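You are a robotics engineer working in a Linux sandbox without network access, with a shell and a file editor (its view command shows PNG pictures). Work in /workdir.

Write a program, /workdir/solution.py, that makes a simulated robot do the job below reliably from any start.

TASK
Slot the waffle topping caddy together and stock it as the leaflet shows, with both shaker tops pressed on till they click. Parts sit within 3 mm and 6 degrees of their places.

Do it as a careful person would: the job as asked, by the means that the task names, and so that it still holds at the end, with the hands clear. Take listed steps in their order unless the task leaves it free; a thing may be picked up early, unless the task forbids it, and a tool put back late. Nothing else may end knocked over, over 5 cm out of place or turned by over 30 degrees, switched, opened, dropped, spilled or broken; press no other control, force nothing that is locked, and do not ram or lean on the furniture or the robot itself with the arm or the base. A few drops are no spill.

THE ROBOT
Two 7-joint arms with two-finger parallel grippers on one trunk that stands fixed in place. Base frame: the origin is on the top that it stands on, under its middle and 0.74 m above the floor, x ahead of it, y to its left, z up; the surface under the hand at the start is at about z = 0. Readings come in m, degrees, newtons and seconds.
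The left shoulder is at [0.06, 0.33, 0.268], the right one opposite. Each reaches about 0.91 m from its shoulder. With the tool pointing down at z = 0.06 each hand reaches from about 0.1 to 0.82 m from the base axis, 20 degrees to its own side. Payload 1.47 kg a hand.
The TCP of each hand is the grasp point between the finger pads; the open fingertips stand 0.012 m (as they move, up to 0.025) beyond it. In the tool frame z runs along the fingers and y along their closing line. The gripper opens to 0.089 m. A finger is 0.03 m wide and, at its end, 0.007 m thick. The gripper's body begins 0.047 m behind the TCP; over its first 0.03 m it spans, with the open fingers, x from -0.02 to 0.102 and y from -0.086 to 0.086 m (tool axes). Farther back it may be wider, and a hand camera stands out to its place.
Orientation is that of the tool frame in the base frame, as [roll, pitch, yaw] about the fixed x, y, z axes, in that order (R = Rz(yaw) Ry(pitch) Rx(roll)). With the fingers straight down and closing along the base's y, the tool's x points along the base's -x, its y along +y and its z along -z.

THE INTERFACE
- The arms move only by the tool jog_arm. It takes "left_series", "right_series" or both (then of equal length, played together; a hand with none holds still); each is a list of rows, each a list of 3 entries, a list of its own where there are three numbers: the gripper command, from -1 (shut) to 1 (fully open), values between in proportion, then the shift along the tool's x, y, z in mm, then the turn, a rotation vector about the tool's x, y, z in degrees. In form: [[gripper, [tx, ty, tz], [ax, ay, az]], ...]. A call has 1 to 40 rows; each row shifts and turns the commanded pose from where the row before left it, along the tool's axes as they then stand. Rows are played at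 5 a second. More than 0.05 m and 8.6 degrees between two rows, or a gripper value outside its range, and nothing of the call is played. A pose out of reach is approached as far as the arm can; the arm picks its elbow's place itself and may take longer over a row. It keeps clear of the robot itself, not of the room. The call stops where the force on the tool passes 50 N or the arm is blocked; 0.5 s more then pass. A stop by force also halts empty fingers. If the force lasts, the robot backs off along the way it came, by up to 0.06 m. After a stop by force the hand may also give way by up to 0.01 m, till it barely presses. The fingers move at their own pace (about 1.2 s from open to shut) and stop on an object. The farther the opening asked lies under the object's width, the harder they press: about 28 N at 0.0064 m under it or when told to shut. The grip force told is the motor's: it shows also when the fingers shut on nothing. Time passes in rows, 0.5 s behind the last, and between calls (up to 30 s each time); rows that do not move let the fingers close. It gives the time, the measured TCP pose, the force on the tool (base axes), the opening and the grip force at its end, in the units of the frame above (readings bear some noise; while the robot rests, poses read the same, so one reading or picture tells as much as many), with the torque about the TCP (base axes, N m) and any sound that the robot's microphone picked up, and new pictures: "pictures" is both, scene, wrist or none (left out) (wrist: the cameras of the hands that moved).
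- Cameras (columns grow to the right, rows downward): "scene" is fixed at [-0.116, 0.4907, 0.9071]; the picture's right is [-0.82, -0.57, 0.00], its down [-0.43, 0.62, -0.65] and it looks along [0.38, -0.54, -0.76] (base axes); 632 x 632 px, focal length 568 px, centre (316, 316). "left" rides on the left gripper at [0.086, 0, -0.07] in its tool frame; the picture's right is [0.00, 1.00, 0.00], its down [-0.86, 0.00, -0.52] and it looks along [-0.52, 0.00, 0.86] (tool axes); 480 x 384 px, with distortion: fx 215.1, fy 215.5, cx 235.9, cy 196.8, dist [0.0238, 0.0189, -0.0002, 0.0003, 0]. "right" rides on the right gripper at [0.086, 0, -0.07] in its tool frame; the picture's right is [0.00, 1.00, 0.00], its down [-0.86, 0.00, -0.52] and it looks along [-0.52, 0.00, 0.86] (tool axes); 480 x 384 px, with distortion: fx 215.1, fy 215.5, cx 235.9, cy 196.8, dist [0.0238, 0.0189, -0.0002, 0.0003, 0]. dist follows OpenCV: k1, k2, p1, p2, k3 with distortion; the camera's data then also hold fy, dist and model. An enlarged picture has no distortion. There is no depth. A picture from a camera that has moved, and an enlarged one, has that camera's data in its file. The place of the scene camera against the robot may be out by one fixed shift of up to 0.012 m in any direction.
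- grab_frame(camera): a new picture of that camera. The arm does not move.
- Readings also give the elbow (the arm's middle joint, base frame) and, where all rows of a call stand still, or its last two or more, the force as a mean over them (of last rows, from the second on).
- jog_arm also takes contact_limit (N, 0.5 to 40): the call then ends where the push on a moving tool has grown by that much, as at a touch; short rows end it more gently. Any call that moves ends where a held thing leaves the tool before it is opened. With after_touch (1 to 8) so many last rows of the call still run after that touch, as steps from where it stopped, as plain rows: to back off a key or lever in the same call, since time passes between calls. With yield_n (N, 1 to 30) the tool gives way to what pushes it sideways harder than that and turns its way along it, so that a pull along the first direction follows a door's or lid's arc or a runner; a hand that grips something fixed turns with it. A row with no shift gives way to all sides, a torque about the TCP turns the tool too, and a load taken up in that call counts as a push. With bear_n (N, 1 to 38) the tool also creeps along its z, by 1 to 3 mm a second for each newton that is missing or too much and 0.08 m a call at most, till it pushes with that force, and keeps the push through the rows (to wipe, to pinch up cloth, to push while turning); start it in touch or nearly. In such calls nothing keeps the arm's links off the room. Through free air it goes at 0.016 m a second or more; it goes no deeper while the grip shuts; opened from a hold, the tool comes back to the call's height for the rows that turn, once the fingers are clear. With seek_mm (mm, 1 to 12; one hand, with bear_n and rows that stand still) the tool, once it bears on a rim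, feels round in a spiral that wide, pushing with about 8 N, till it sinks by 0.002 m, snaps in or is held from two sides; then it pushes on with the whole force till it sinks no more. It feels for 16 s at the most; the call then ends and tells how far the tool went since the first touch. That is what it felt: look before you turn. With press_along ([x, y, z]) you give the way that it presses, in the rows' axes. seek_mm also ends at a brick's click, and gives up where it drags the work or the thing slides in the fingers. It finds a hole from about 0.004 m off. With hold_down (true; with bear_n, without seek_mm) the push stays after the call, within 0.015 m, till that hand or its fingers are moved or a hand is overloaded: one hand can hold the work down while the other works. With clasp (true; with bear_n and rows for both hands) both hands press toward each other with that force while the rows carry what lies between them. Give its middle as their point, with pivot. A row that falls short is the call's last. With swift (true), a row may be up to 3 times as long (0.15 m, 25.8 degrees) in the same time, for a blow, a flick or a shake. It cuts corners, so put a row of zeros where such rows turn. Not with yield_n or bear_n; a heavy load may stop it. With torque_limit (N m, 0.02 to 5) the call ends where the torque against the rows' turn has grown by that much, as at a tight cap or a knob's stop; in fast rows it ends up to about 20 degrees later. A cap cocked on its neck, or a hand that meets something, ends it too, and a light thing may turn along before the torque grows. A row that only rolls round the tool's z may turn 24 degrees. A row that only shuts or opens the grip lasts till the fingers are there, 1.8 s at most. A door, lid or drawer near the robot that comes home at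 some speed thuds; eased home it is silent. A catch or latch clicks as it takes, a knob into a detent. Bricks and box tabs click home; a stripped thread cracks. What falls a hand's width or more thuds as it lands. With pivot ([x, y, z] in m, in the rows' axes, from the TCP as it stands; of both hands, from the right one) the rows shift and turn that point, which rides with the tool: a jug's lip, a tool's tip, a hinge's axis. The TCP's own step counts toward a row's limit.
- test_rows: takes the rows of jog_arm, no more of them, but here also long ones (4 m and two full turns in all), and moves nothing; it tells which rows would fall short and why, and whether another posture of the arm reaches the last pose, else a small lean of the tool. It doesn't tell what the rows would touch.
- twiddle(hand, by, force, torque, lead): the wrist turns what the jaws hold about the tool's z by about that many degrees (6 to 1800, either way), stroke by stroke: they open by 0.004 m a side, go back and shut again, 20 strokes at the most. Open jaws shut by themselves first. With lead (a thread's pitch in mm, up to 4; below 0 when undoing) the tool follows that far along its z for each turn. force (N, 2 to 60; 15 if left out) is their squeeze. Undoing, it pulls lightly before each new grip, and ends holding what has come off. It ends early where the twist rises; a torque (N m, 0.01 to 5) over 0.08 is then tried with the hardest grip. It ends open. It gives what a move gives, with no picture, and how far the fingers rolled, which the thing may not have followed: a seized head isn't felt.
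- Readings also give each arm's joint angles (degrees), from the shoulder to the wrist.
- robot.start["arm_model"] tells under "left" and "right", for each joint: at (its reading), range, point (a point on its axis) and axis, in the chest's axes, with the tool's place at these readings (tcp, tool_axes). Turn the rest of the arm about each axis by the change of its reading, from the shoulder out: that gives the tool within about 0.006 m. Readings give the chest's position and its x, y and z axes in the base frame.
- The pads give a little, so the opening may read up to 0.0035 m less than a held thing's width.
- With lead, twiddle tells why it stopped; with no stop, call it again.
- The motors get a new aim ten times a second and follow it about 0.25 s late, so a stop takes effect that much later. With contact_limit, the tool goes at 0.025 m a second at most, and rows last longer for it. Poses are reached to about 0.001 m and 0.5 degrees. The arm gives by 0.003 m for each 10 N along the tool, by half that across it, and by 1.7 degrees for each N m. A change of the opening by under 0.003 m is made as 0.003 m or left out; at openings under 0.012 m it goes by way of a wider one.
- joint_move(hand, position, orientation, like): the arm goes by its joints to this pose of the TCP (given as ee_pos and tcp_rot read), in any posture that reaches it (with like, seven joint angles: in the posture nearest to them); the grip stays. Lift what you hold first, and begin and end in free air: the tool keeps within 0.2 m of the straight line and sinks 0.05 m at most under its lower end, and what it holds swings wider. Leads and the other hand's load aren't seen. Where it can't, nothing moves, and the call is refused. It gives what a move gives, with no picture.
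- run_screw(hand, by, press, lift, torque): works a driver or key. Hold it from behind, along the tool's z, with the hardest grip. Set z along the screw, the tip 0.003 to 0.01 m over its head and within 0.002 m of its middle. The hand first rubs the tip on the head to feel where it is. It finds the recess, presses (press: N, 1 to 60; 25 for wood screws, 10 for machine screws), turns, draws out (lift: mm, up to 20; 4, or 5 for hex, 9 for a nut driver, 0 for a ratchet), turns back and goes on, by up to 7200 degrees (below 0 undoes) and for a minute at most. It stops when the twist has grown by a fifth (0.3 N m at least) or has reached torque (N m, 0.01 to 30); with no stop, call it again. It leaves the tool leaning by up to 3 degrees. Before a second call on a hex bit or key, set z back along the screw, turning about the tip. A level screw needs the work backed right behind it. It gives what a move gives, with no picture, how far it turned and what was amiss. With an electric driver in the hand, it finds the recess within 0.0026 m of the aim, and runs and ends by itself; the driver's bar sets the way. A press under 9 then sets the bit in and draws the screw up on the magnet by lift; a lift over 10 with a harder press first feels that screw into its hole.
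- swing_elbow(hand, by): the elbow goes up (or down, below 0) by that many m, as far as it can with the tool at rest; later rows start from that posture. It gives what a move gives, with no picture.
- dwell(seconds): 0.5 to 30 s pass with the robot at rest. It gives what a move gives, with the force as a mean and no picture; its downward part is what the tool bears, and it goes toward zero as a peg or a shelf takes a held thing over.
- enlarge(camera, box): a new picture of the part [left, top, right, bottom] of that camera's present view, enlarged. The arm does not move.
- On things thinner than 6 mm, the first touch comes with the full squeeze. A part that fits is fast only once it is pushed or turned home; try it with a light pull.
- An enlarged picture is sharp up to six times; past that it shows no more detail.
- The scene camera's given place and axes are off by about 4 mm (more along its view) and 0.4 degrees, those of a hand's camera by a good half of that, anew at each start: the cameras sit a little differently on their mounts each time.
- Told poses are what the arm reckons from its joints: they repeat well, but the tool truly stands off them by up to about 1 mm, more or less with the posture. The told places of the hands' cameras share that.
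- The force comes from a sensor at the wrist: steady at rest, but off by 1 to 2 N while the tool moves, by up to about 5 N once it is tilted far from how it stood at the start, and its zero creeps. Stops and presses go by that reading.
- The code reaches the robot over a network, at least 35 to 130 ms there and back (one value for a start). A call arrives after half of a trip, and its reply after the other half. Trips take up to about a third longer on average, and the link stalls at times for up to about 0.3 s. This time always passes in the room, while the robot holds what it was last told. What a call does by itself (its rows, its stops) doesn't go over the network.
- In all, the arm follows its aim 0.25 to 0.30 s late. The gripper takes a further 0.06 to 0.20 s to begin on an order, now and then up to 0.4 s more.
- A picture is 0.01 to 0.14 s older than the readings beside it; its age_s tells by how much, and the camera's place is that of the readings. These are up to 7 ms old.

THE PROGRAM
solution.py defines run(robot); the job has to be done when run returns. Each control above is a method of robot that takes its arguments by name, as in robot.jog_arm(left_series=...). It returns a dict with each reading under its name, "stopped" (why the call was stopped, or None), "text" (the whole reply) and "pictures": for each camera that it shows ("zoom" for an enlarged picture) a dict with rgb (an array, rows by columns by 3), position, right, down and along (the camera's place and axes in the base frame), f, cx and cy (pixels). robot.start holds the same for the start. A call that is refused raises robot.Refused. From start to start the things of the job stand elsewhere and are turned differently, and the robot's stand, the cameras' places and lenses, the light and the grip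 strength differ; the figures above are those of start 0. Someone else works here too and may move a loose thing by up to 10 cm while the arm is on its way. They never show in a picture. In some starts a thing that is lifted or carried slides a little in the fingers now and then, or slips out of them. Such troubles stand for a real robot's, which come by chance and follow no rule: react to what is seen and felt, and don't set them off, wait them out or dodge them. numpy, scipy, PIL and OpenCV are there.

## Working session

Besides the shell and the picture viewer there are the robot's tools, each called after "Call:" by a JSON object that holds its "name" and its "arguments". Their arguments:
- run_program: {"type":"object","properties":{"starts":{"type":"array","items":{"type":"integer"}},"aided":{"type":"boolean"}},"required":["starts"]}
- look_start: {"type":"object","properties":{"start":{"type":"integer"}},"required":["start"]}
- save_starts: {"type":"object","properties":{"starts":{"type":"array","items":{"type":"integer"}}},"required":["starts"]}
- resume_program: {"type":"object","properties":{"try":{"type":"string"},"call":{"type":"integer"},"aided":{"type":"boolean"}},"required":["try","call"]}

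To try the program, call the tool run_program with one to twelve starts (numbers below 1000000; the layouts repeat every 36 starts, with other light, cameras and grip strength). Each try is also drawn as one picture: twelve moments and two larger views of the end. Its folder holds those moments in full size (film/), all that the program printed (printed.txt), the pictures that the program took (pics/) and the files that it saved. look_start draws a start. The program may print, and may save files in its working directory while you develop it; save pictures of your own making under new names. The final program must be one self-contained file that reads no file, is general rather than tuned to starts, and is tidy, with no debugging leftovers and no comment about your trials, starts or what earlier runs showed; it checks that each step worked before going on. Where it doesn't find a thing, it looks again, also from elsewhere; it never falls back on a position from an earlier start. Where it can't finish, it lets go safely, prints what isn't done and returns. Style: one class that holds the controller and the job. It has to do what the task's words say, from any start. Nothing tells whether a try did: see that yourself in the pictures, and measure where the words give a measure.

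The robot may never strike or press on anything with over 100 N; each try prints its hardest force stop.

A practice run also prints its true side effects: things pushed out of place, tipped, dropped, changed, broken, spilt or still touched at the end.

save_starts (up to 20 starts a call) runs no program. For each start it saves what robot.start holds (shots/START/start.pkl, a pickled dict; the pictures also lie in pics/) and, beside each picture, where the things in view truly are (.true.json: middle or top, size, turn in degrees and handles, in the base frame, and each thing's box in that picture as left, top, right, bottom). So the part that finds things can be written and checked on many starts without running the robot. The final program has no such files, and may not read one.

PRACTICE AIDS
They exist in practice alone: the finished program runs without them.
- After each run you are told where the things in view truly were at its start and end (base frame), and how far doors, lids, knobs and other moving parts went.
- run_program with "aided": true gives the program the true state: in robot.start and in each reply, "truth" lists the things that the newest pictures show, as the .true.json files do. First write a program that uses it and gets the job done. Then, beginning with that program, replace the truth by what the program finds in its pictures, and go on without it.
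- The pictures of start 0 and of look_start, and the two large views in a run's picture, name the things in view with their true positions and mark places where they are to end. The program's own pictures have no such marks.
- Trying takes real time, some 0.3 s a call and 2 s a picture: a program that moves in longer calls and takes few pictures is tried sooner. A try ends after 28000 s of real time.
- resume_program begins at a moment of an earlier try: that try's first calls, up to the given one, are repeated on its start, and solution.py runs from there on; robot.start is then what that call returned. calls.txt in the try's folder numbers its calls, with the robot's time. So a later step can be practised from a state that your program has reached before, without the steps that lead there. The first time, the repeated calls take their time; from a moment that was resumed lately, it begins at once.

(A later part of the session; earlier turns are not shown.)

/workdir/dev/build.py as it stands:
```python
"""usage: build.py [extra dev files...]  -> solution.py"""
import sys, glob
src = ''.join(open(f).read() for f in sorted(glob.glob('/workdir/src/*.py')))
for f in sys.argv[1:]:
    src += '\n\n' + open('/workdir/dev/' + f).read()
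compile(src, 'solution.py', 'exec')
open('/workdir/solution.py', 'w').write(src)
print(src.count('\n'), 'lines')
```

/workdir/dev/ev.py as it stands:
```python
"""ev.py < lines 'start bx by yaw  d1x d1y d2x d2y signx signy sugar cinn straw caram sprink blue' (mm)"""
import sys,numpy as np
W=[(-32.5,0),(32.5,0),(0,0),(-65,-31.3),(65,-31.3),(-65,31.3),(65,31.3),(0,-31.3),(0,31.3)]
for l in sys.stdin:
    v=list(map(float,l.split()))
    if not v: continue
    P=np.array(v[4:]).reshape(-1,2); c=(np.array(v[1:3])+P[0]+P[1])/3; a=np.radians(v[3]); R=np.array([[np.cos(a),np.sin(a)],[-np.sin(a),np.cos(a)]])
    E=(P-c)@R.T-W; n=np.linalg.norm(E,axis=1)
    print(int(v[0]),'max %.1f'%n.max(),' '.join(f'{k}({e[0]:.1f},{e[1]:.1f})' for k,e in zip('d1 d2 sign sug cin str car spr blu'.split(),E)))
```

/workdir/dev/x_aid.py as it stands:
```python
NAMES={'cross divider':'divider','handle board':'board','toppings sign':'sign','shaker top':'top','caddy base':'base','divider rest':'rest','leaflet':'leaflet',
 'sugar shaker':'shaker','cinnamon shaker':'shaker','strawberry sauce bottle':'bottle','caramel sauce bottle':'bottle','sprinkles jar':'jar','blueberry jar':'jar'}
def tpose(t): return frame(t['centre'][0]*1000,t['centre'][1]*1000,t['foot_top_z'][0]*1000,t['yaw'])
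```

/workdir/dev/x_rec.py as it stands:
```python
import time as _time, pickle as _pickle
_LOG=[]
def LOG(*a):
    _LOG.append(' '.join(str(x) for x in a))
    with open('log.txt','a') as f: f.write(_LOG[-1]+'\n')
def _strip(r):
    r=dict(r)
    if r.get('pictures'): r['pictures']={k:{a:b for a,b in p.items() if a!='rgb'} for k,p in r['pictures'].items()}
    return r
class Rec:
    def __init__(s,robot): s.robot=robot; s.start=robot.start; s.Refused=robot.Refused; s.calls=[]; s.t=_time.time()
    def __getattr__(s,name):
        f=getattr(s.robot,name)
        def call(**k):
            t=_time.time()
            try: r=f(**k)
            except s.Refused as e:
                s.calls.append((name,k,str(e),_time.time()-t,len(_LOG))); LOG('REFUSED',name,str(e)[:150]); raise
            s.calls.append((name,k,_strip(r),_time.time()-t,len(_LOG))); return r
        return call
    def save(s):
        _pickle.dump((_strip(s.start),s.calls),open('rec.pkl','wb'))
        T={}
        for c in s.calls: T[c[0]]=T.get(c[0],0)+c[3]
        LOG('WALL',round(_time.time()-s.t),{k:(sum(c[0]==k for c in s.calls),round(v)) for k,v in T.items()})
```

Call:
{"name": "run_program", "arguments": {"starts": [207,208,209,210,211,212,213,214,215,216,217,218]}}

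```text
start 207: the program ran to its end; ended at 940 s after 636 calls; force stops 0; side effects: none; picture: runs/064_start207/film.png
truly, at the start (base frame, m): cross divider middle [0.294, 0.472, 0.028], turned -92.0 degrees; cross divider middle [0.349, 0.471, 0.028], turned -92.0 degrees; handle board middle [0.404, 0.469, 0.072], turned -92.0 degrees; toppings sign middle [0.453, 0.21, 0.022], turned 7.0 degrees; sugar shaker middle [0.133, 0.041, 0.043], turned 58.0 degrees; cinnamon shaker middle [0.395, 0.126, 0.043], turned -170.0 degrees; strawberry sauce bottle middle [0.485, -0.159, 0.065], turned 108.0 degrees; caramel sauce bottle middle [0.355, -0.003, 0.065], turned 46.0 degrees; sprinkles jar middle [0.35, -0.171, 0.044], turned 0.0 degrees; blueberry jar middle [0.456, -0.251, 0.044], turned -124.0 degrees; shaker top middle [0.135, 0.138, 0.009], turned -118.0 degrees; caddy base middle [0.277, 0.163, 0.024], turned -85.0 degrees; divider rest middle [0.349, 0.471, 0.011], turned -92.0 degrees; leaflet middle [0.636, -0.084, 0.133], turned -85.0 degrees
truly, at the end (base frame, m): cross divider middle [0.275, 0.196, 0.031], turned -175.0 degrees; cross divider middle [0.281, 0.131, 0.031], turned -175.0 degrees; handle board middle [0.278, 0.164, 0.075], turned 95.0 degrees; toppings sign middle [0.279, 0.165, 0.15], turned -85.0 degrees; sugar shaker middle [0.24, 0.228, 0.051], turned -132.0 degrees; cinnamon shaker middle [0.254, 0.097, 0.051], turned -15.0 degrees; strawberry sauce bottle middle [0.303, 0.232, 0.073], turned -36.0 degrees; caramel sauce bottle middle [0.315, 0.102, 0.073], turned -40.0 degrees; sprinkles jar middle [0.246, 0.161, 0.052], turned 155.0 degrees; blueberry jar middle [0.31, 0.167, 0.052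], turned -43.0 degrees; shaker top middle [0.254, 0.097, 0.092], turned -25.0 degrees; shaker top middle [0.24, 0.228, 0.092], turned -15.0 degrees
Trying again, as the cinnamon shaker isn't in its place.

start 208: the program ran to its end; ended at 893 s after 576 calls; force stops 0; side effects: none; picture: runs/064_start208/film.png
truly, at the start (base frame, m): cross divider middle [0.379, 0.35, 0.028], turned -96.0 degrees; cross divider middle [0.434, 0.344, 0.028], turned -96.0 degrees; handle board middle [0.488, 0.339, 0.072], turned -96.0 degrees; toppings sign middle [0.083, 0.169, 0.022], turned 107.0 degrees; sugar shaker middle [0.353, -0.161, 0.043], turned -157.0 degrees; cinnamon shaker middle [0.18, 0.106, 0.043], turned -81.0 degrees; strawberry sauce bottle middle [0.362, -0.319, 0.065], turned 145.0 degrees; caramel sauce bottle middle [0.412, 0.073, 0.065], turned 112.0 degrees; sprinkles jar middle [0.153, -0.204, 0.044], turned -30.0 degrees; blueberry jar middle [0.254, -0.072, 0.044], turned 65.0 degrees; shaker top middle [0.127, -0.066, 0.009], turned 142.0 degrees; shaker top middle [0.473, -0.018, 0.009], turned -71.0 degrees; divider rest middle [0.434, 0.344, 0.011], turned -96.0 degrees; caddy base middle [0.3, 0.134, 0.024], turned -92.0 degrees; leaflet middle [0.623, -0.158, 0.133], turned -92.0 degrees
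truly, at the end (base frame, m): cross divider middle [0.303, 0.167, 0.031], turned 178.0 degrees; cross divider middle [0.3, 0.102, 0.031], turned -3.0 degrees; handle board middle [0.301, 0.134, 0.075], turned 88.0 degrees; toppings sign middle [0.302, 0.135, 0.15], turned -93.0 degrees; sugar shaker middle [0.273, 0.202, 0.051], turned -9.0 degrees; cinnamon shaker middle [0.267, 0.072, 0.051], turned -83.0 degrees; strawberry sauce bottle middle [0.335, 0.199, 0.073], turned 173.0 degrees; caramel sauce bottle middle [0.329, 0.07, 0.073], turned 110.0 degrees; sprinkles jar middle [0.269, 0.136, 0.052], turned 132.0 degrees; blueberry jar middle [0.333, 0.132, 0.052], turned 153.0 degrees; shaker top middle [0.273, 0.202, 0.092], turned -174.0 degrees; shaker top middle [0.267, 0.072, 0.092], turned 47.0 degrees

start 209: the program ran to its end; ended at 459 s after 308 calls; force stops 0; side effects: none; picture: runs/064_start209/film.png
truly, at the start (base frame, m): cross divider middle [0.195, 0.272, 0.028], turned -114.0 degrees; cross divider middle [0.245, 0.25, 0.028], turned -114.0 degrees; handle board middle [0.295, 0.227, 0.072], turned -114.0 degrees; toppings sign middle [0.145, -0.125, 0.022], turned -98.0 degrees; sugar shaker middle [0.395, -0.212, 0.043], turned 83.0 degrees; cinnamon shaker middle [0.212, -0.528, 0.043], turned -164.0 degrees; strawberry sauce bottle middle [0.048, -0.191, 0.065], turned -110.0 degrees; caramel sauce bottle middle [0.372, -0.316, 0.065], turned 32.0 degrees; sprinkles jar middle [0.279, -0.385, 0.044], turned -152.0 degrees; shaker top middle [0.285, -0.295, 0.009], turned 126.0 degrees; shaker top middle [0.443, -0.07, 0.009], turned -135.0 degrees; leaflet middle [0.603, -0.376, 0.133], turned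 -95.0 degrees; caddy base middle [0.293, -0.069, 0.024], turned -95.0 degrees
truly, at the end (base frame, m): cross divider middle [0.294, -0.038, 0.031], turned 174.0 degrees; cross divider middle [0.319, 0.048, 0.023], turned -179.0 degrees; handle board middle [0.295, 0.227, 0.072], turned -115.0 degrees; toppings sign middle [0.145, -0.125, 0.022], turned -98.0 degrees; sugar shaker middle [0.395, -0.212, 0.043], turned 83.0 degrees; cinnamon shaker middle [0.212, -0.528, 0.043], turned -164.0 degrees; strawberry sauce bottle middle [0.048, -0.191, 0.065], turned -110.0 degrees; caramel sauce bottle middle [0.372, -0.316, 0.065], turned 32.0 degrees; sprinkles jar middle [0.279, -0.385, 0.044], turned -152.0 degrees; shaker top middle [0.285, -0.295, 0.009], turned 126.0 degrees; shaker top middle [0.443, -0.07, 0.009], turned -135.0 degrees
Trying again, as the second divider doesn't go in.
Trying again, as the second divider couldn't be brought to its place in one go.
Trying again, as the second divider couldn't be brought to its place in one go.
Trying again, as the second divider couldn't be brought to its place in one go.
Trying again, as the second divider couldn't be brought to its place in one go.
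Trying again, as the second divider couldn't be brought to its place in one go.
Trying again, as the second divider couldn't be brought to its place in one go.
Trying again, as the second divider couldn't be brought to its place in one go.
Trying again, as the second divider couldn't be brought to its place in one go.
Trying again, as the second divider couldn't be brought to its place in one go.
Trying again, as the second divider couldn't be brought to its place in one go.
Trying again, as the second divider couldn't be brought to its place in one go.
Trying again, as the second divider couldn't be brought to its place in one go.
Trying again, as the second divider couldn't be brought to its place in one go.
Trying again, as the second divider couldn't be brought to its place in one go.
Stopped, as all attempts with the second divider failed. Not done: second divider, board, blueberry jar, strawberry bottle, caramel bottle, sprinkles jar, sugar shaker, cinnamon shaker, first shaker top, second shaker top, sign.

start 210: the program ran to its end; ended at 1299 s after 889 calls; force stops 0; side effects: none; picture: runs/064_start210/film.png
truly, at the start (base frame, m): cross divider middle [0.221, 0.396, 0.028], turned -103.0 degrees; cross divider middle [0.274, 0.383, 0.028], turned -103.0 degrees; handle board middle [0.328, 0.371, 0.072], turned -103.0 degrees; toppings sign middle [0.498, 0.338, 0.022], turned 50.0 degrees; cinnamon shaker middle [0.445, 0.182, 0.043], turned 86.0 degrees; strawberry sauce bottle middle [0.203, -0.236, 0.065], turned 171.0 degrees; caramel sauce bottle middle [0.339, -0.215, 0.065], turned 115.0 degrees; sprinkles jar middle [0.365, -0.02, 0.044], turned 49.0 degrees; blueberry jar middle [0.23, -0.333, 0.044],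 turned 152.0 degrees; shaker top middle [0.174, 0.011, 0.009], turned -78.0 degrees; divider rest middle [0.274, 0.383, 0.011], turned -103.0 degrees; caddy base middle [0.291, 0.142, 0.024], turned -91.0 degrees; leaflet middle [0.616, -0.125, 0.133], turned -90.0 degrees; scrap tray middle [0.406, 0.706, 0.015], turned -91.0 degrees
truly, at the end (base frame, m): cross divider middle [0.293, 0.175, 0.031], turned 179.0 degrees; cross divider middle [0.292, 0.11, 0.031], turned 179.0 degrees; handle board middle [0.292, 0.143, 0.075], turned 89.0 degrees; toppings sign middle [0.292, 0.142, 0.15], turned -91.0 degrees; sugar shaker middle [0.262, 0.21, 0.051], turned -23.0 degrees; cinnamon shaker middle [0.26, 0.078, 0.051], turned -128.0 degrees; strawberry sauce bottle middle [0.324, 0.207, 0.073], turned -99.0 degrees; caramel sauce bottle middle [0.322, 0.078, 0.073], turned 145.0 degrees; sprinkles jar middle [0.26, 0.143, 0.052], turned -75.0 degrees; blueberry jar middle [0.325, 0.144, 0.052], turned 167.0 degrees; shaker top middle [0.26, 0.078, 0.092], turned -152.0 degrees; shaker top middle [0.262, 0.21, 0.092], turned -4.0 degrees
Trying again, as the caramel bottle slipped out of the left hand.
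Trying again, as the caramel bottle couldn't be brought to its place in one go.
Trying again, as the right hand has met something.
Trying again, as the cinnamon shaker has moved.

start 211: the program ran to its end; ended at 1201 s after 841 calls; force stops 0; side effects: none; picture: runs/064_start211/film.png
truly, at the start (base frame, m): cross divider middle [0.211, 0.291, 0.028], turned -89.0 degrees; cross divider middle [0.266, 0.292, 0.028], turned -89.0 degrees; handle board middle [0.321, 0.294, 0.072], turned -89.0 degrees; toppings sign middle [0.066, 0.162, 0.022], turned -126.0 degrees; sugar shaker middle [0.271, -0.131, 0.043], turned -19.0 degrees; cinnamon shaker middle [0.235, -0.249, 0.043], turned -82.0 degrees; strawberry sauce bottle middle [0.392, -0.357, 0.065], turned 58.0 degrees; caramel sauce bottle middle [0.357, -0.161, 0.065], turned -103.0 degrees; sprinkles jar middle [0.386, -0.237, 0.044], turned 115.0 degrees; blueberry jar middle [0.422, 0.156, 0.044], turned 119.0 degrees; shaker top middle [0.097, 0.062, 0.009], turned -90.0 degrees; shaker top middle [0.101, -0.225, 0.009], turned 8.0 degrees; caddy base middle [0.264, 0.049, 0.024], turned -87.0 degrees; leaflet middle [0.609, -0.238, 0.133], turned -87.0 degrees; divider rest middle [0.266, 0.292, 0.011], turned -89.0 degrees; scrap tray middle [0.347, 0.618, 0.015], turned -87.0 degrees
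truly, at the end (base frame, m): cross divider middle [0.263, 0.08, 0.031], turned 3.0 degrees; cross divider middle [0.266, 0.015, 0.031], turned -177.0 degrees; handle board middle [0.264, 0.048, 0.075], turned -87.0 degrees; toppings sign middle [0.265, 0.047, 0.15], turned -87.0 degrees; cinnamon shaker middle [0.237, -0.019, 0.051], turned 116.0 degrees; strawberry sauce bottle middle [0.292, 0.115, 0.073], turned 136.0 degrees; caramel sauce bottle middle [0.298, -0.015, 0.073], turned -55.0 degrees; sprinkles jar middle [0.233, 0.047, 0.052], turned -93.0 degrees; blueberry jar middle [0.296, 0.05, 0.052], turned 151.0 degrees; shaker top middle [0.23, 0.112, 0.092], turned 92.0 degrees; shaker top middle [0.237, -0.019, 0.092], turned 173.0 degrees
Trying again, as the right arm was stopped (stopped in row 2 (left hand): the arm was blocked (arm near the other arm); the commanded pose is now the measured one).

start 212: the program ran to its end; ended at 923 s after 633 calls; force stops 0; side effects: none; picture: runs/064_start212/film.png
truly, at the start (base frame, m): cross divider middle [0.231, 0.248, 0.028], turned -57.0 degrees; cross divider middle [0.277, 0.278, 0.028], turned -57.0 degrees; handle board middle [0.323, 0.308, 0.072], turned -57.0 degrees; toppings sign middle [0.479, 0.259, 0.022], turned 129.0 degrees; sugar shaker middle [0.37, -0.501, 0.043], turned 19.0 degrees; cinnamon shaker middle [0.212, -0.261, 0.043], turned 36.0 degrees; strawberry sauce bottle middle [0.395, -0.257, 0.065], turned -108.0 degrees; caramel sauce bottle middle [0.5, 0.008, 0.065], turned -83.0 degrees; sprinkles jar middle [0.242, -0.475, 0.044], turned -120.0 degrees; blueberry jar middle [0.173, -0.126, 0.044], turned -134.0 degrees; shaker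 top middle [0.414, 0.01, 0.009], turned -72.0 degrees; shaker top middle [0.505, -0.438, 0.009], turned -44.0 degrees; divider rest middle [0.277, 0.278, 0.011], turned -57.0 degrees; caddy base middle [0.292, -0.043, 0.024], turned -84.0 degrees; leaflet middle [0.652, -0.288, 0.133], turned -84.0 degrees
truly, at the end (base frame, m): cross divider middle [0.29, -0.009, 0.031], turned 6.0 degrees; cross divider middle [0.296, -0.074, 0.031], turned -174.0 degrees; handle board middle [0.293, -0.042, 0.075], turned -84.0 degrees; toppings sign middle [0.293, -0.042, 0.15], turned 95.0 degrees; sugar shaker middle [0.255, 0.021, 0.051], turned -125.0 degrees; cinnamon shaker middle [0.268, -0.109, 0.051], turned -123.0 degrees; strawberry sauce bottle middle [0.318, 0.028, 0.073], turned -117.0 degrees; caramel sauce bottle middle [0.33, -0.103, 0.073], turned -152.0 degrees; sprinkles jar middle [0.261, -0.044, 0.052], turned 126.0 degrees; blueberry jar middle [0.324, -0.038, 0.052], turned 52.0 degrees; shaker top middle [0.268, -0.109, 0.092], turned 69.0 degrees; shaker top middle [0.255, 0.021, 0.092], turned 157.0 degrees

start 213: the program ran to its end; ended at 854 s after 583 calls; force stops 0; side effects: none; picture: runs/064_start213/film.png
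truly, at the start (base frame, m): cross divider middle [0.213, 0.214, 0.028], turned -56.0 degrees; cross divider middle [0.259, 0.245, 0.028], turned -56.0 degrees; handle board middle [0.304, 0.276, 0.072], turned -56.0 degrees; toppings sign middle [0.174, -0.041, 0.022], turned -47.0 degrees; sugar shaker middle [0.443, 0.062, 0.043], turned -75.0 degrees; cinnamon shaker middle [0.27, -0.193, 0.043], turned -99.0 degrees; strawberry sauce bottle middle [0.461, -0.34, 0.065], turned -19.0 degrees; caramel sauce bottle middle [0.416, -0.098, 0.065], turned 42.0 degrees; sprinkles jar middle [0.473, -0.436, 0.044], turned 82.0 degrees; blueberry jar middle [0.434, -0.204, 0.044], turned 166.0 degrees; shaker top middle [0.36, -0.277, 0.009], turned 111.0 degrees; shaker top middle [0.241, -0.389, 0.009], turned 75.0 degrees; caddy base middle [0.288, 0.001, 0.024], turned -83.0 degrees; leaflet middle [0.653, -0.237, 0.133], turned -83.0 degrees; divider rest middle [0.259, 0.245, 0.011], turned -56.0 degrees
truly, at the end (base frame, m): cross divider middle [0.284, 0.033, 0.031], turned 7.0 degrees; cross divider middle [0.292, -0.031, 0.031], turned 7.0 degrees; handle board middle [0.288, 0.0, 0.075], turned -83.0 degrees; toppings sign middle [0.288, 0.001, 0.15], turned 97.0 degrees; sugar shaker middle [0.25, 0.063, 0.051], turned 82.0 degrees; cinnamon shaker middle [0.265, -0.067, 0.051], turned 163.0 degrees; strawberry sauce bottle middle [0.311, 0.069, 0.073], turned 48.0 degrees; caramel sauce bottle middle [0.327, -0.059, 0.073], turned 64.0 degrees; sprinkles jar middle [0.257, -0.002, 0.052], turned -46.0 degrees; blueberry jar middle [0.32, 0.004, 0.052], turned -157.0 degrees; shaker top middle [0.25, 0.063, 0.092], turned -106.0 degrees; shaker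 top middle [0.265, -0.067, 0.092], turned -83.0 degrees

start 214: the program ran to its end; ended at 866 s after 592 calls; force stops 0; side effects: none; picture: runs/064_start214/film.png
truly, at the start (base frame, m): cross divider middle [0.184, -0.143, 0.028], turned -119.0 degrees; cross divider middle [0.232, -0.169, 0.028], turned -119.0 degrees; handle board middle [0.28, -0.195, 0.072], turned -119.0 degrees; toppings sign middle [0.167, -0.457, 0.022], turned -27.0 degrees; sugar shaker middle [0.391, -0.591, 0.043], turned 44.0 degrees; cinnamon shaker middle [0.504, -0.348, 0.043], turned -159.0 degrees; strawberry sauce bottle middle [0.477, -0.428, 0.065], turned -70.0 degrees; caramel sauce bottle middle [0.189, -0.551, 0.065], turned -114.0 degrees; sprinkles jar middle [0.441, -0.846, 0.044], turned 93.0 degrees; blueberry jar middle [0.411, -0.674, 0.044], turned 48.0 degrees; shaker top middle [0.192, -0.38, 0.009], turned -10.0 degrees; shaker top middle [0.269, -0.687, 0.009], turned -128.0 degrees; divider rest middle [0.232, -0.169, 0.011], turned -119.0 degrees; scrap tray middle [0.38, 0.158, 0.015], turned -86.0 degrees; thumb nut middle [0.217, 0.192, 0.008], turned -86.0 degrees
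truly, at the end (base frame, m): cross divider middle [0.309, -0.379, 0.031], turned -176.0 degrees; cross divider middle [0.314, -0.445, 0.031], turned -176.0 degrees; handle board middle [0.312, -0.412, 0.075], turned 94.0 degrees; toppings sign middle [0.312, -0.412, 0.15], turned -85.0 degrees; sugar shaker middle [0.276, -0.349, 0.051], turned -87.0 degrees; cinnamon shaker middle [0.286, -0.479, 0.051], turned 24.0 degrees; strawberry sauce bottle middle [0.34, -0.345, 0.073], turned -110.0 degrees; caramel sauce bottle middle [0.347, -0.474, 0.073], turned 40.0 degrees; sprinkles jar middle [0.28, -0.414, 0.052], turned -24.0 degrees; blueberry jar middle [0.343, -0.408, 0.052], turned 127.0 degrees; shaker top middle [0.286, -0.479, 0.092], turned -158.0 degrees; shaker top middle [0.276, -0.349, 0.092], turned 86.0 degrees

start 215: the program ran to its end; ended at 882 s after 600 calls; force stops 0; side effects: none; picture: runs/064_start215/film.png
truly, at the start (base frame, m): cross divider middle [0.295, 0.256, 0.028], turned -61.0 degrees; cross divider middle [0.344, 0.282, 0.028], turned -61.0 degrees; handle board middle [0.392, 0.309, 0.072], turned -61.0 degrees; toppings sign middle [0.159, 0.059, 0.022], turned 126.0 degrees; sugar shaker middle [0.403, 0.088, 0.043], turned 166.0 degrees; cinnamon shaker middle [0.166, -0.025, 0.043], turned 11.0 degrees; strawberry sauce bottle middle [0.273, -0.271, 0.065], turned 63.0 degrees; caramel sauce bottle middle [0.296, -0.142, 0.065], turned -64.0 degrees; sprinkles jar middle [0.414, -0.323, 0.044], turned 169.0 degrees; blueberry jar middle [0.051, -0.212, 0.044], turned 171.0 degrees; shaker top middle [0.39, -0.167, 0.009], turned -9.0 degrees; shaker top middle [0.105, -0.127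, 0.009], turned 47.0 degrees; leaflet middle [0.589, -0.256, 0.133], turned -96.0 degrees; divider rest middle [0.344, 0.282, 0.011], turned -61.0 degrees; caddy base middle [0.285, 0.043, 0.024], turned -95.0 degrees
truly, at the end (base frame, m): cross divider middle [0.289, 0.076, 0.031], turned -5.0 degrees; cross divider middle [0.283, 0.011, 0.031], turned -5.0 degrees; handle board middle [0.285, 0.043, 0.075], turned -95.0 degrees; toppings sign middle [0.285, 0.044, 0.15], turned 85.0 degrees; sugar shaker middle [0.261, 0.111, 0.051], turned -19.0 degrees; cinnamon shaker middle [0.249, -0.019, 0.051], turned -159.0 degrees; strawberry sauce bottle middle [0.323, 0.105, 0.073], turned 133.0 degrees; caramel sauce bottle middle [0.31, -0.024, 0.073], turned 52.0 degrees; sprinkles jar middle [0.254, 0.047, 0.052], turned -76.0 degrees; blueberry jar middle [0.316, 0.04, 0.052], turned 29.0 degrees; shaker top middle [0.249, -0.019, 0.092], turned -104.0 degrees; shaker top middle [0.261, 0.111, 0.092], turned -93.0 degrees
Trying again, as the caramel bottle has slid in the left hand.

start 216: the program ran to its end; ended at 1059 s after 742 calls; force stops 0; side effects: none; picture: runs/064_start216/film.png
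truly, at the start (base frame, m): cross divider middle [0.408, 0.213, 0.028], turned -67.0 degrees; cross divider middle [0.459, 0.235, 0.028], turned -67.0 degrees; handle board middle [0.509, 0.256, 0.072], turned -67.0 degrees; toppings sign middle [0.221, 0.202, 0.022], turned 80.0 degrees; sugar shaker middle [0.411, -0.317, 0.043], turned -29.0 degrees; cinnamon shaker middle [0.344, -0.169, 0.043], turned 159.0 degrees; strawberry sauce bottle middle [0.142, -0.195, 0.065], turned 1.0 degrees; caramel sauce bottle middle [0.3, -0.275, 0.065], turned -114.0 degrees; sprinkles jar middle [0.201, -0.283, 0.044], turned -165.0 degrees; blueberry jar middle [0.161, -0.016, 0.044], turned -93.0 degrees; shaker top middle [0.409, 0.058, 0.009], turned -13.0 degrees; shaker top middle [0.432, -0.14, 0.009], turned 33.0 degrees; divider rest middle [0.459, 0.235, 0.011], turned -67.0 degrees; caddy base middle [0.289, 0.014, 0.024], turned -93.0 degrees; scrap tray middle [0.433, 0.571, 0.015], turned -93.0 degrees; leaflet middle [0.6, -0.309, 0.133], turned -94.0 degrees
truly, at the end (base frame, m): cross divider middle [0.291, 0.047, 0.031], turned 176.0 degrees; cross divider middle [0.287, -0.018, 0.031], turned -4.0 degrees; handle board middle [0.29, 0.014, 0.075], turned -94.0 degrees; toppings sign middle [0.29, 0.015, 0.15], turned 87.0 degrees; cinnamon shaker middle [0.254, -0.049, 0.051], turned 20.0 degrees; strawberry sauce bottle middle [0.324, 0.078, 0.073], turned -17.0 degrees; caramel sauce bottle middle [0.316, -0.052, 0.073], turned -149.0 degrees; sprinkles jar middle [0.259, 0.016, 0.052], turned -7.0 degrees; blueberry jar middle [0.321, 0.011, 0.052], turned -52.0 degrees; shaker top middle [0.263, 0.082, 0.092], turned 103.0 degrees; shaker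 top middle [0.254, -0.049, 0.092], turned 147.0 degrees
Trying again, as the first divider slipped out of the left hand.
Trying again, as the cinnamon shaker isn't in its place.

start 217: the program ran to its end; ended at 891 s after 615 calls; force stops 0; side effects: none; picture: runs/064_start217/film.png
truly, at the start (base frame, m): cross divider middle [0.146, -0.027, 0.028], turned -87.0 degrees; cross divider middle [0.201, -0.024, 0.028], turned -87.0 degrees; handle board middle [0.256, -0.021, 0.072], turned -87.0 degrees; toppings sign middle [0.447, -0.266, 0.022], turned 27.0 degrees; sugar shaker middle [0.53, -0.72, 0.043], turned -23.0 degrees; cinnamon shaker middle [0.39, -0.465, 0.043], turned -96.0 degrees; strawberry sauce bottle middle [0.286, -0.694, 0.065], turned -106.0 degrees; caramel sauce bottle middle [0.415, -0.54, 0.065], turned 41.0 degrees; sprinkles jar middle [0.318, -0.787, 0.044], turned 149.0 degrees; blueberry jar middle [0.492, -0.611, 0.044], turned -77.0 degrees; shaker top middle [0.081, -0.539, 0.009], turned -113.0 degrees; shaker top middle [0.065, -0.426, 0.009], turned 146.0 degrees; divider rest middle [0.201, -0.024, 0.011], turned -87.0 degrees; scrap tray middle [0.367, 0.258, 0.015], turned -84.0 degrees; caddy base middle [0.316, -0.316, 0.024], turned -84.0 degrees
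truly, at the end (base frame, m): cross divider middle [0.313, -0.283, 0.031], turned -174.0 degrees; cross divider middle [0.32, -0.348, 0.031], turned -174.0 degrees; handle board middle [0.317, -0.317, 0.075], turned 96.0 degrees; toppings sign middle [0.317, -0.316, 0.15], turned -84.0 degrees; sugar shaker middle [0.28, -0.255, 0.051], turned -32.0 degrees; cinnamon shaker middle [0.293, -0.385, 0.051], turned 149.0 degrees; strawberry sauce bottle middle [0.34, -0.248, 0.073], turned -40.0 degrees; caramel sauce bottle middle [0.354, -0.377, 0.073], turned 122.0 degrees; sprinkles jar middle [0.285, -0.32, 0.052], turned 35.0 degrees; blueberry jar middle [0.347, -0.312, 0.052], turned -50.0 degrees; shaker top middle [0.28, -0.255, 0.092], turned -107.0 degrees; shaker top middle [0.293, -0.385, 0.092], turned 108.0 degrees
Trying again, as the blueberry jar has moved.

start 218: the program ran to its end; ended at 1110 s after 766 calls; force stops 0; side effects: none; picture: runs/064_start218/film.png
truly, at the start (base frame, m): cross divider middle [0.258, 0.465, 0.028], turned -73.0 degrees; cross divider middle [0.311, 0.481, 0.028], turned -73.0 degrees; handle board middle [0.364, 0.497, 0.072], turned -73.0 degrees; toppings sign middle [0.508, 0.397, 0.022], turned -130.0 degrees; sugar shaker middle [0.086, -0.063, 0.043], turned 97.0 degrees; cinnamon shaker middle [0.484, 0.256, 0.043], turned 34.0 degrees; strawberry sauce bottle middle [0.169, -0.012, 0.065], turned -107.0 degrees; caramel sauce bottle middle [0.087, -0.22, 0.065], turned -145.0 degrees; sprinkles jar middle [0.322, -0.002, 0.044], turned -140.0 degrees; blueberry jar middle [0.384, -0.206, 0.044], turned -90.0 degrees; shaker top middle [0.385, 0.136, 0.009], turned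 -131.0 degrees; shaker top middle [0.336, -0.093, 0.009], turned 31.0 degrees; divider rest middle [0.311, 0.481, 0.011], turned -73.0 degrees; leaflet middle [0.578, -0.101, 0.133], turned -94.0 degrees; caddy base middle [0.266, 0.203, 0.024], turned -94.0 degrees; scrap tray middle [0.419, 0.758, 0.015], turned -94.0 degrees
truly, at the end (base frame, m): cross divider middle [0.269, 0.237, 0.031], turned 176.0 degrees; cross divider middle [0.264, 0.172, 0.031], turned 176.0 degrees; handle board middle [0.267, 0.204, 0.075], turned 86.0 degrees; toppings sign middle [0.267, 0.206, 0.15], turned 86.0 degrees; sugar shaker middle [0.24, 0.272, 0.051], turned -13.0 degrees; cinnamon shaker middle [0.231, 0.142, 0.051], turned 142.0 degrees; strawberry sauce bottle middle [0.302, 0.267, 0.073], turned -127.0 degrees; caramel sauce bottle middle [0.292, 0.137, 0.073], turned 165.0 degrees; sprinkles jar middle [0.234, 0.207, 0.052], turned -15.0 degrees; blueberry jar middle [0.298, 0.203, 0.052], turned 71.0 degrees; shaker top middle [0.24, 0.272, 0.092], turned 15.0 degrees; shaker top middle [0.231, 0.142, 0.092], turned 161.0 degrees
Trying again, as the cinnamon shaker has moved.
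Trying again, as the sign has slid in the left hand.
```

```bash
cd /workdir && cmp solution.py tmp/solution_064.py; python dev/ev.py <<E | cut -c1-175
207 278 164 -85 275 196 281 131 279 165 240 228 254 97 303 232 315 102 246 161 310 167
208 301 134 -92.5 303 167 300 102 302 135 273 202 267 72 335 199 329 70 269 136 333 132
210 292 143 -91 293 175 292 110 292 142 262 210 260 78 324 207 322 78 260 143 325 144
211 264 48 -87 263 80 266 15 265 47 230 112 237 -19 292 115 298 -15 233 47 296 50
212 293 -42 -84.3 290 -9 296 -74 293 -42 255 21 268 -109 318 28 330 -103 261 -44 324 -38
213 288 0 -83 284 33 292 -31 288 1 250 63 265 -67 311 69 327 -59 257 -2 320 4
214 312 -412 -86 309 -379 314 -445 312 -412 276 -349 286 -479 340 -345 347 -474 280 -414 343 -408
215 285 43 -95 289 76 283 11 285 44 261 111 249 -19 323 105 310 -24 254 47 316 40
216 290 14 -94 291 47 287 -18 290 15 263 82 254 -49 324 78 316 -52 259 16 321 11
217 317 -317 -84 313 -283 320 -348 317 -316 280 -255 293 -385 340 -248 354 -377 285 -320 347 -312
218 267 204 -94 269 237 264 172 267 206 240 272 231 142 302 267 292 137 234 207 298 203
E
awk '$2>=190' runs/064_start209/calls.txt | awk '{printf "%s:%s:%s ", $1,int($2),substr($4,1,3)}' | fold -w 4000
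```

```text
207 max 2.6 d1(0.0,-0.2) d2(0.3,0.1) sign(-1.2,1.1) sug(-2.4,-0.9) cin(-0.7,1.6) str(-0.9,-0.4) car(-0.3,0.2) spr(-0.1,-0.8) blu(-0.5,0.9)
208 max 2.1 d1(-0.2,0.2) d2(-0.1,0.1) sign(-0.7,0.6) sug(-1.4,0.0) cin(-1.2,-0.3) str(-1.1,-0.5) car(-1.9,-0.9) spr(-0.3,-1.1) blu(0.9,0.4)
210 max 2.3 d1(0.2,0.1) d2(0.2,0.2) sign(0.7,-0.3) sug(-1.8,-0.2) cin(0.2,0.1) str(0.1,-0.8) car(-0.9,-0.5) spr(0.2,-1.0) blu(-1.9,1.3)
211 max 1.2 d1(0.1,0.4) d2(0.2,-0.0) sign(0.7,0.6) sug(-1.0,0.4) cin(0.1,0.5) str(-0.8,-0.1) car(-0.7,-1.0) spr(-1.0,-0.0) blu(-0.7,0.4)
212 max 1.9 d1(-0.3,0.3) d2(-0.0,-0.2) sign(0.3,-0.0) sug(-1.1,-0.3) cin(-0.5,-0.3) str(-1.8,0.5) car(-0.3,-0.6) spr(-0.9,-0.8) blu(-0.6,-0.1)
213 max 1.9 d1(-0.1,-0.0) d2(-0.6,0.1) sign(-0.3,0.0) sug(-1.5,1.2) cin(-0.6,0.2) str(-0.0,-0.1) car(-1.0,0.1) spr(-1.1,0.2) blu(0.6,0.9)
214 max 1.8 d1(-0.6,-0.4) d2(0.6,0.0) sign(0.0,0.3) sug(-0.3,0.1) cin(0.0,1.0) str(0.1,1.6) car(-0.7,-0.4) spr(-0.2,-0.4) blu(-1.8,0.2)
215 max 1.2 d1(-0.3,0.5) d2(-0.1,0.2) sign(-0.6,-0.7) sug(-0.3,0.8) cin(0.3,0.2) str(0.3,0.5) car(-0.0,-1.2) spr(-0.9,-0.6) blu(0.7,-0.8)
216 max 1.5 d1(-0.2,-0.6) d2(-0.1,-0.1) sign(-0.7,0.6) sug(-0.7,0.3) cin(0.6,0.5) str(-0.9,-1.2) car(-0.7,-0.1) spr(0.5,0.9) blu(1.1,0.5)
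217 max 1.3 d1(-0.7,-0.2) d2(-0.3,-0.0) sign(0.0,0.3) sug(0.5,1.2) cin(1.1,0.6) str(-0.2,-1.0) car(-0.4,-0.5) spr(0.7,-0.6) blu(-0.8,-0.7)
218 max 1.7 d1(-0.2,0.0) d2(-0.1,-0.4) sign(-1.7,0.2) sug(-0.6,-0.0) cin(-0.3,0.1) str(0.0,-0.4) car(0.4,-1.3) spr(-0.4,-1.5) blu(-0.9,0.1)
128:192:jog 129:192:enl 130:193:tes 131:196:jog 132:196:enl 133:201:jog 134:203:jog 135:205:joi 136:208:joi 137:211:joi 138:215:joi 139:215:tes 140:215:tes 141:215:tes 142:215:tes 143:215:tes 144:215:tes 145:216:tes 146:216:tes 147:216:tes 148:217:jog 149:221:jog 150:221:enl 151:223:dwe 152:223:enl 153:224:jog 154:226:jog 155:228:jog 156:229:jog 157:231:jog 158:231:tes 159:234:jog 160:235:enl 161:237:jog 162:237:enl 163:239:jog 164:240:enl 165:240:enl 166:241:jog 167:243:jog 168:244:jog 169:246:jog 170:247:jog 171:249:jog 172:252:jog 173:255:jog 174:256:jog 175:258:jog 176:258:enl 177:258:enl 178:261:jog 179:262:jog 180:264:joi 181:265:tes 182:265:tes 183:265:tes 184:266:jog 185:269:jog 186:269:enl 187:271:dwe 188:271:enl 189:274:jog 190:275:jog 191:278:jog 192:279:jog 193:282:jog 194:282:tes 195:285:jog 196:285:enl 197:289:jog 198:289:enl 199:292:jog 200:292:enl 201:292:enl 202:293:jog 203:295:jog 204:296:jog 205:298:jog 206:300:jog 207:303:jog 208:306:jog 209:307:jog 210:307:enl 211:307:enl 212:309:jog 213:311:jog 214:314:jog 215:317:jog 216:318:jog 217:318:enl 218:319:enl 219:320:jog 220:321:jog 221:323:jog 222:324:jog 223:325:jog 224:326:jog 225:328:jog 226:329:jog 227:330:jog 228:332:jog 229:333:jog 230:333:enl 231:333:enl 232:335:jog 233:336:jog 234:339:jog 235:340:jog 236:342:jog 237:343:jog 238:343:enl 239:344:enl 240:345:jog 241:347:jog 242:349:jog 243:351:jog 244:353:jog 245:355:jog 246:355:enl 247:355:enl 248:357:jog 249:358:jog 250:359:jog 251:361:jog 252:362:jog 253:365:jog 254:367:jog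 255:369:jog 256:369:tes 257:370:tes 258:373:jog 259:373:enl 260:377:jog 261:378:jog 262:381:jog 263:385:dwe 264:386:jog 265:388:jog 266:390:joi 267:390:enl 268:391:joi 269:391:enl 270:392:joi 271:392:enl 272:394:joi 273:394:enl 274:395:joi 275:395:enl 276:400:joi 277:401:enl 278:403:joi 279:403:enl 280:404:joi 281:404:enl 282:406:joi 283:406:enl 284:407:joi 285:407:enl 286:416:joi 287:416:enl 288:419:joi 289:421:joi 290:423:joi 291:426:joi 292:426:enl 293:428:jog 294:429:jog 295:431:jog 296:433:jog 297:435:jog 298:437:jog 299:439:jog 300:441:jog 301:443:jog 302:445:jog 303:447:jog 304:449:jog 305:450:jog 306:452:jog 307:455:joi 308:458:joi 
```

View /workdir/runs/064_start209/film.png

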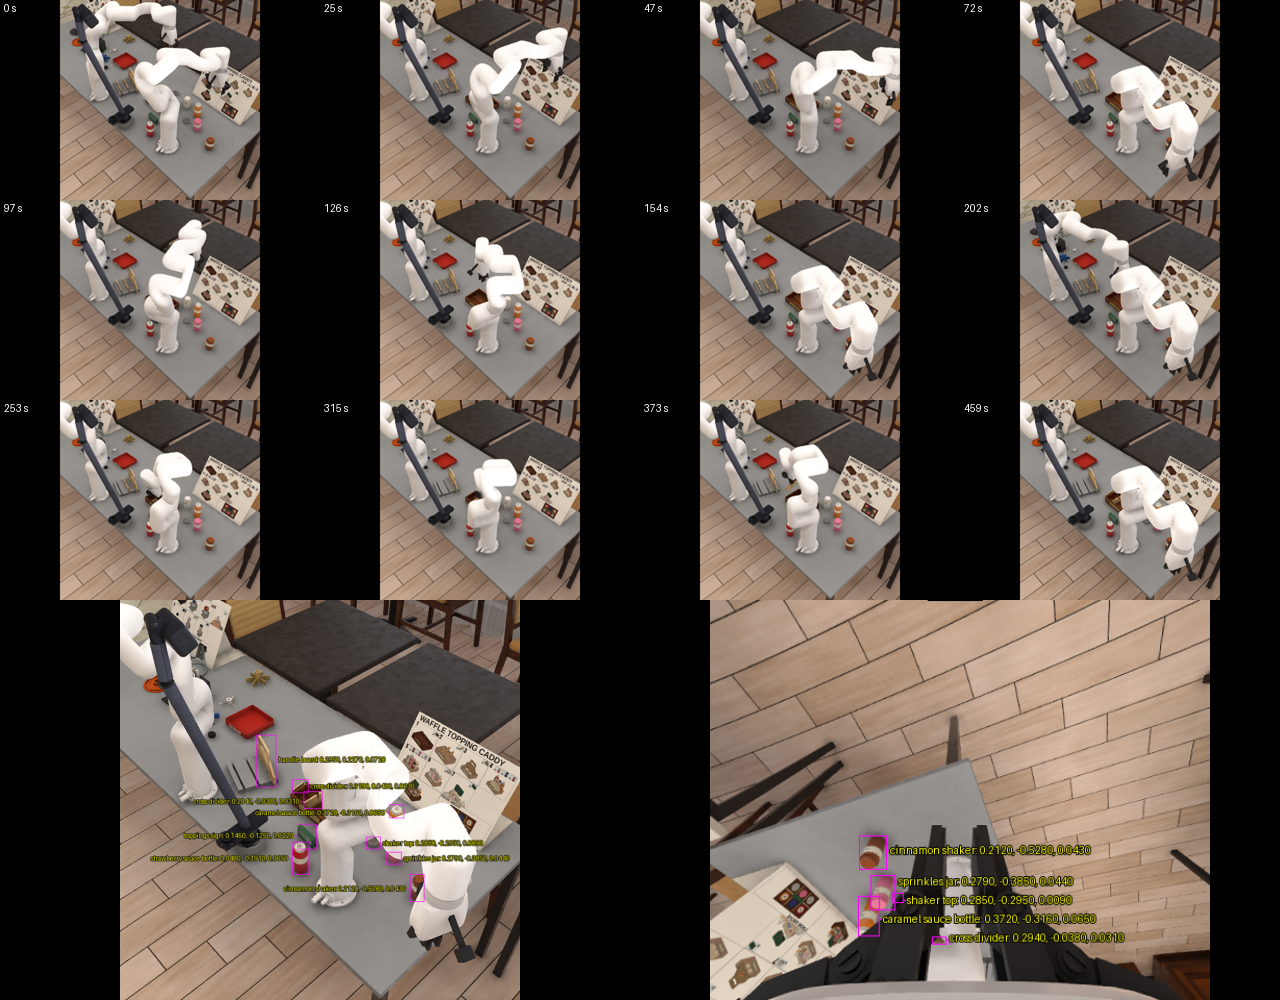

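```bash
cd /workdir && python dev/pc.py 064_start209 200 201 210 247 259 292; sed -n 1,22p src/20_plan.py; grep -n "def free_spots" -A28 src/20_plan.py | cut -d- -f2- | cut -c1-190; sed -n 236,250p src/20_plan.py
```

```text
    # ---------------------------------------------------------------- planning

    @staticmethod
    def gripper_parts(gap):
        """Points that fill the fingers, their knuckles and the gripper's housing, in the tool frame."""
        tip, inner, elbow = tip_reach(gap), gap / 2, 53 + 0.39 * gap
        finger = np.vstack([box_points((-15, 15), (inner, inner + 7), (tip - 38, tip), 9),
                            box_points((-8.5, 8.5), (inner + 7, inner + 13), (tip - 38, tip - 9), 9)])
        knuckle = np.vstack([box_points((-7, 7), (50, elbow), (-52, -41), 9),
                             *(np.linspace((x, inner + 13, tip - 38), (x, elbow, -41), 7) for x in (-8, 8))])
        return [finger, knuckle, finger * (1, -1, 1), knuckle * (1, -1, 1), edged_box((-20, 28), (-50, 50), (-77, -46))]

    def hand_points(self, gap):
        """Points that fill the gripper, its camera, the hump on its back and the wrist, in the tool frame."""
        rims = {z: np.radians(np.arange(0, 360, 20 if z < -80 else 8)) for z in range(-80, -300, -26)}
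        wrist = [np.c_[45 * np.cos(rim), 45 * np.sin(rim), np.full(len(rim), z)] for z, rim in rims.items()]
        camera, hump = edged_box((28, 102), (-25, 25), (-95, -50)), edged_box((-57, -45), (-20, 20), (-130, -83))
        return np.vstack([*self.gripper_parts(gap), camera, hump, *wrist])

    @staticmethod
    @lru_cache
269:    def free_spots(self, thing, attitudes):
        """Poses on the bare table near the caddy in which a thing has room round it."""
        spots = map_places(self.bare_table.shape, WORK_AREA)[::5, ::5].reshape(-1, 3)
        prisms, found = self.prisms((thing.name,)), []
        from_base, from_thing = (norm(spots - pose[:3, 3], axis=1) for pose in (self.things["base"].pose, thing.pose))
        for yaw in range(0, 360, 30):
            along = [spots + frame(yaw=yaw)[:3, 0] * PRISMS[thing.kind][0][2] * part for part in np.linspace(-1, 1, 5)]
            room = np.min([np.minimum(self.separation(places, prisms)[0].min(1), self.table_room(places)) for places in along], 0)
            cost = from_base + from_thing / 2 + 5 * np.maximum(100 - room, 0) + 3 * np.maximum(190 - self.column_room(spots), 0)
            cost[(room < 45) | (from_base < 150)] = np.inf
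            if fallen(attitudes[0]):
                cost[(room < 90) | (self.column_room(spots) < 150) | (self.column_room(spots) > 480)] = np.inf
            for _ in range(30 if fallen(thing.pose) else 8):
                if np.isfinite(cost.min()):
                    found += [frame(*spots[cost.argmin()], yaw) @ centred(thing.kind, attitude) for attitude in attitudes]
                    cost[norm(spots - spots[cost.argmin()], axis=1) < 70] = np.inf
        return found
        for index, (grasp, width, opening) in enumerate(self.grasps(thing)):
            open_hand, shut_hand = self.hand_points(opening), self.hand_points(width + 5)
            if fallen(thing.pose):
                open_hand = np.vstack([open_hand, open_hand - (0, 0, self.hover_height(thing))])
            picks = [(spin, thing.pose @ frame(yaw=spin) @ grasp) for spin in spins]
            picks = [(spin, pick) for spin, pick in picks if slant(pick) > 125]
            ends = [(hand, goal, self.strain(hand, goal @ grasp)) for hand in hands for goal in goals if picks]
            ends = [(hand, goal, end + crowding(goal @ grasp, shut_hand, -1) / 4 + one_sided(goal)) for hand, goal, end in ends if np.isfinite(end)]
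            for spin, pick in picks:
                cost = crowding(pick, open_hand, -3 if self.in_caddy(thing.pose) else 1) + (180 - slant(pick)) / (3 if beside_board else 6)
                starts = {hand: cost + self.strain(hand, pick) + 0.4 * (hand != self.hand) + thing.tried.count((hand, index)) ** 3 for hand in hands}
                found += [SimpleNamespace(cost=starts[hand] + end, hand=hand, spin=spin, index=index, grasp=grasp, width=width, opening=opening, goal=goal)
                          for hand, goal, end in ends if np.isfinite(starts[hand] + end)]
        return sorted(found, key=lambda option: option.cost)
```

View /workdir/tmp/pc.png

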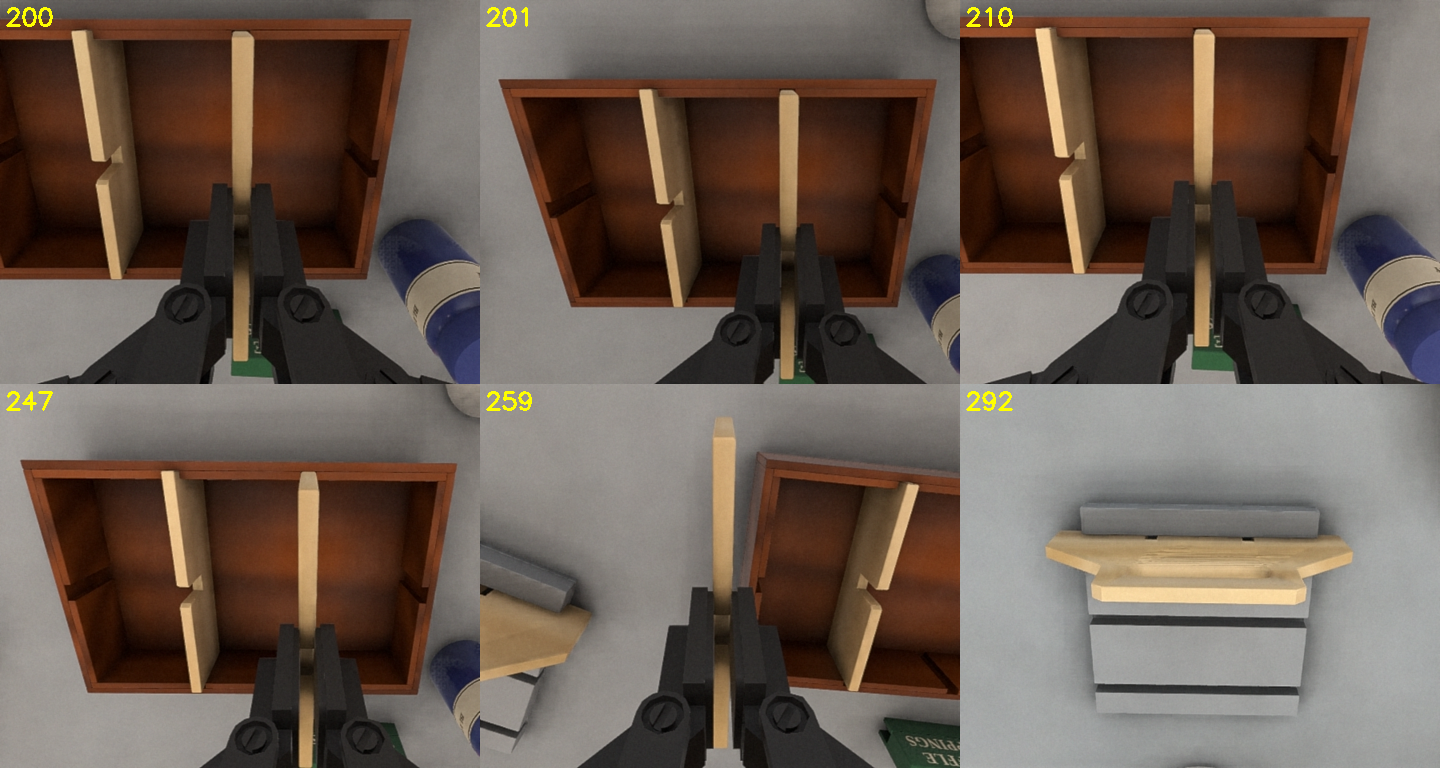

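```bash
cd /workdir && cp -r src tmp/src_064 && python dev/build.py x_rec.py x_aid.py x5.py
```

```text
1952 lines
```

Call:
{"name": "run_program", "arguments": {"starts": [209], "aided": true}}

```text
start 209: the program ran to its end; ended at 939 s after 654 calls; force stops 0; side effects: none; picture: runs/065_start209/film.png
truly, at the start (base frame, m): cross divider middle [0.195, 0.272, 0.028], turned -114.0 degrees; cross divider middle [0.245, 0.25, 0.028], turned -114.0 degrees; handle board middle [0.295, 0.227, 0.072], turned -114.0 degrees; toppings sign middle [0.145, -0.125, 0.022], turned -98.0 degrees; sugar shaker middle [0.395, -0.212, 0.043], turned 83.0 degrees; cinnamon shaker middle [0.212, -0.528, 0.043], turned -164.0 degrees; strawberry sauce bottle middle [0.048, -0.191, 0.065], turned -110.0 degrees; caramel sauce bottle middle [0.372, -0.316, 0.065], turned 32.0 degrees; sprinkles jar middle [0.279, -0.385, 0.044], turned -152.0 degrees; shaker top middle [0.285, -0.295, 0.009], turned 126.0 degrees; shaker top middle [0.443, -0.07, 0.009], turned -135.0 degrees; leaflet middle [0.603, -0.376, 0.133], turned -95.0 degrees; caddy base middle [0.293, -0.069, 0.024], turned -95.0 degrees
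truly, at the end (base frame, m): cross divider middle [0.296, -0.036, 0.031], turned 175.0 degrees; cross divider middle [0.291, -0.102, 0.031], turned 175.0 degrees; handle board middle [0.294, -0.068, 0.075], turned -95.0 degrees; toppings sign middle [0.294, -0.068, 0.15], turned -95.0 degrees; sugar shaker middle [0.267, -0.002, 0.051], turned -73.0 degrees; cinnamon shaker middle [0.258, -0.131, 0.051], turned 71.0 degrees; strawberry sauce bottle middle [0.33, -0.008, 0.073], turned -159.0 degrees; caramel sauce bottle middle [0.319, -0.135, 0.073], turned -33.0 degrees; sprinkles jar middle [0.261, -0.066, 0.052], turned 37.0 degrees; blueberry jar middle [0.324, -0.072, 0.052], turned 120.0 degrees; shaker top middle [0.267, -0.002, 0.092], turned -105.0 degrees; shaker top middle [0.258, -0.131, 0.092], turned 10.0 degrees
```

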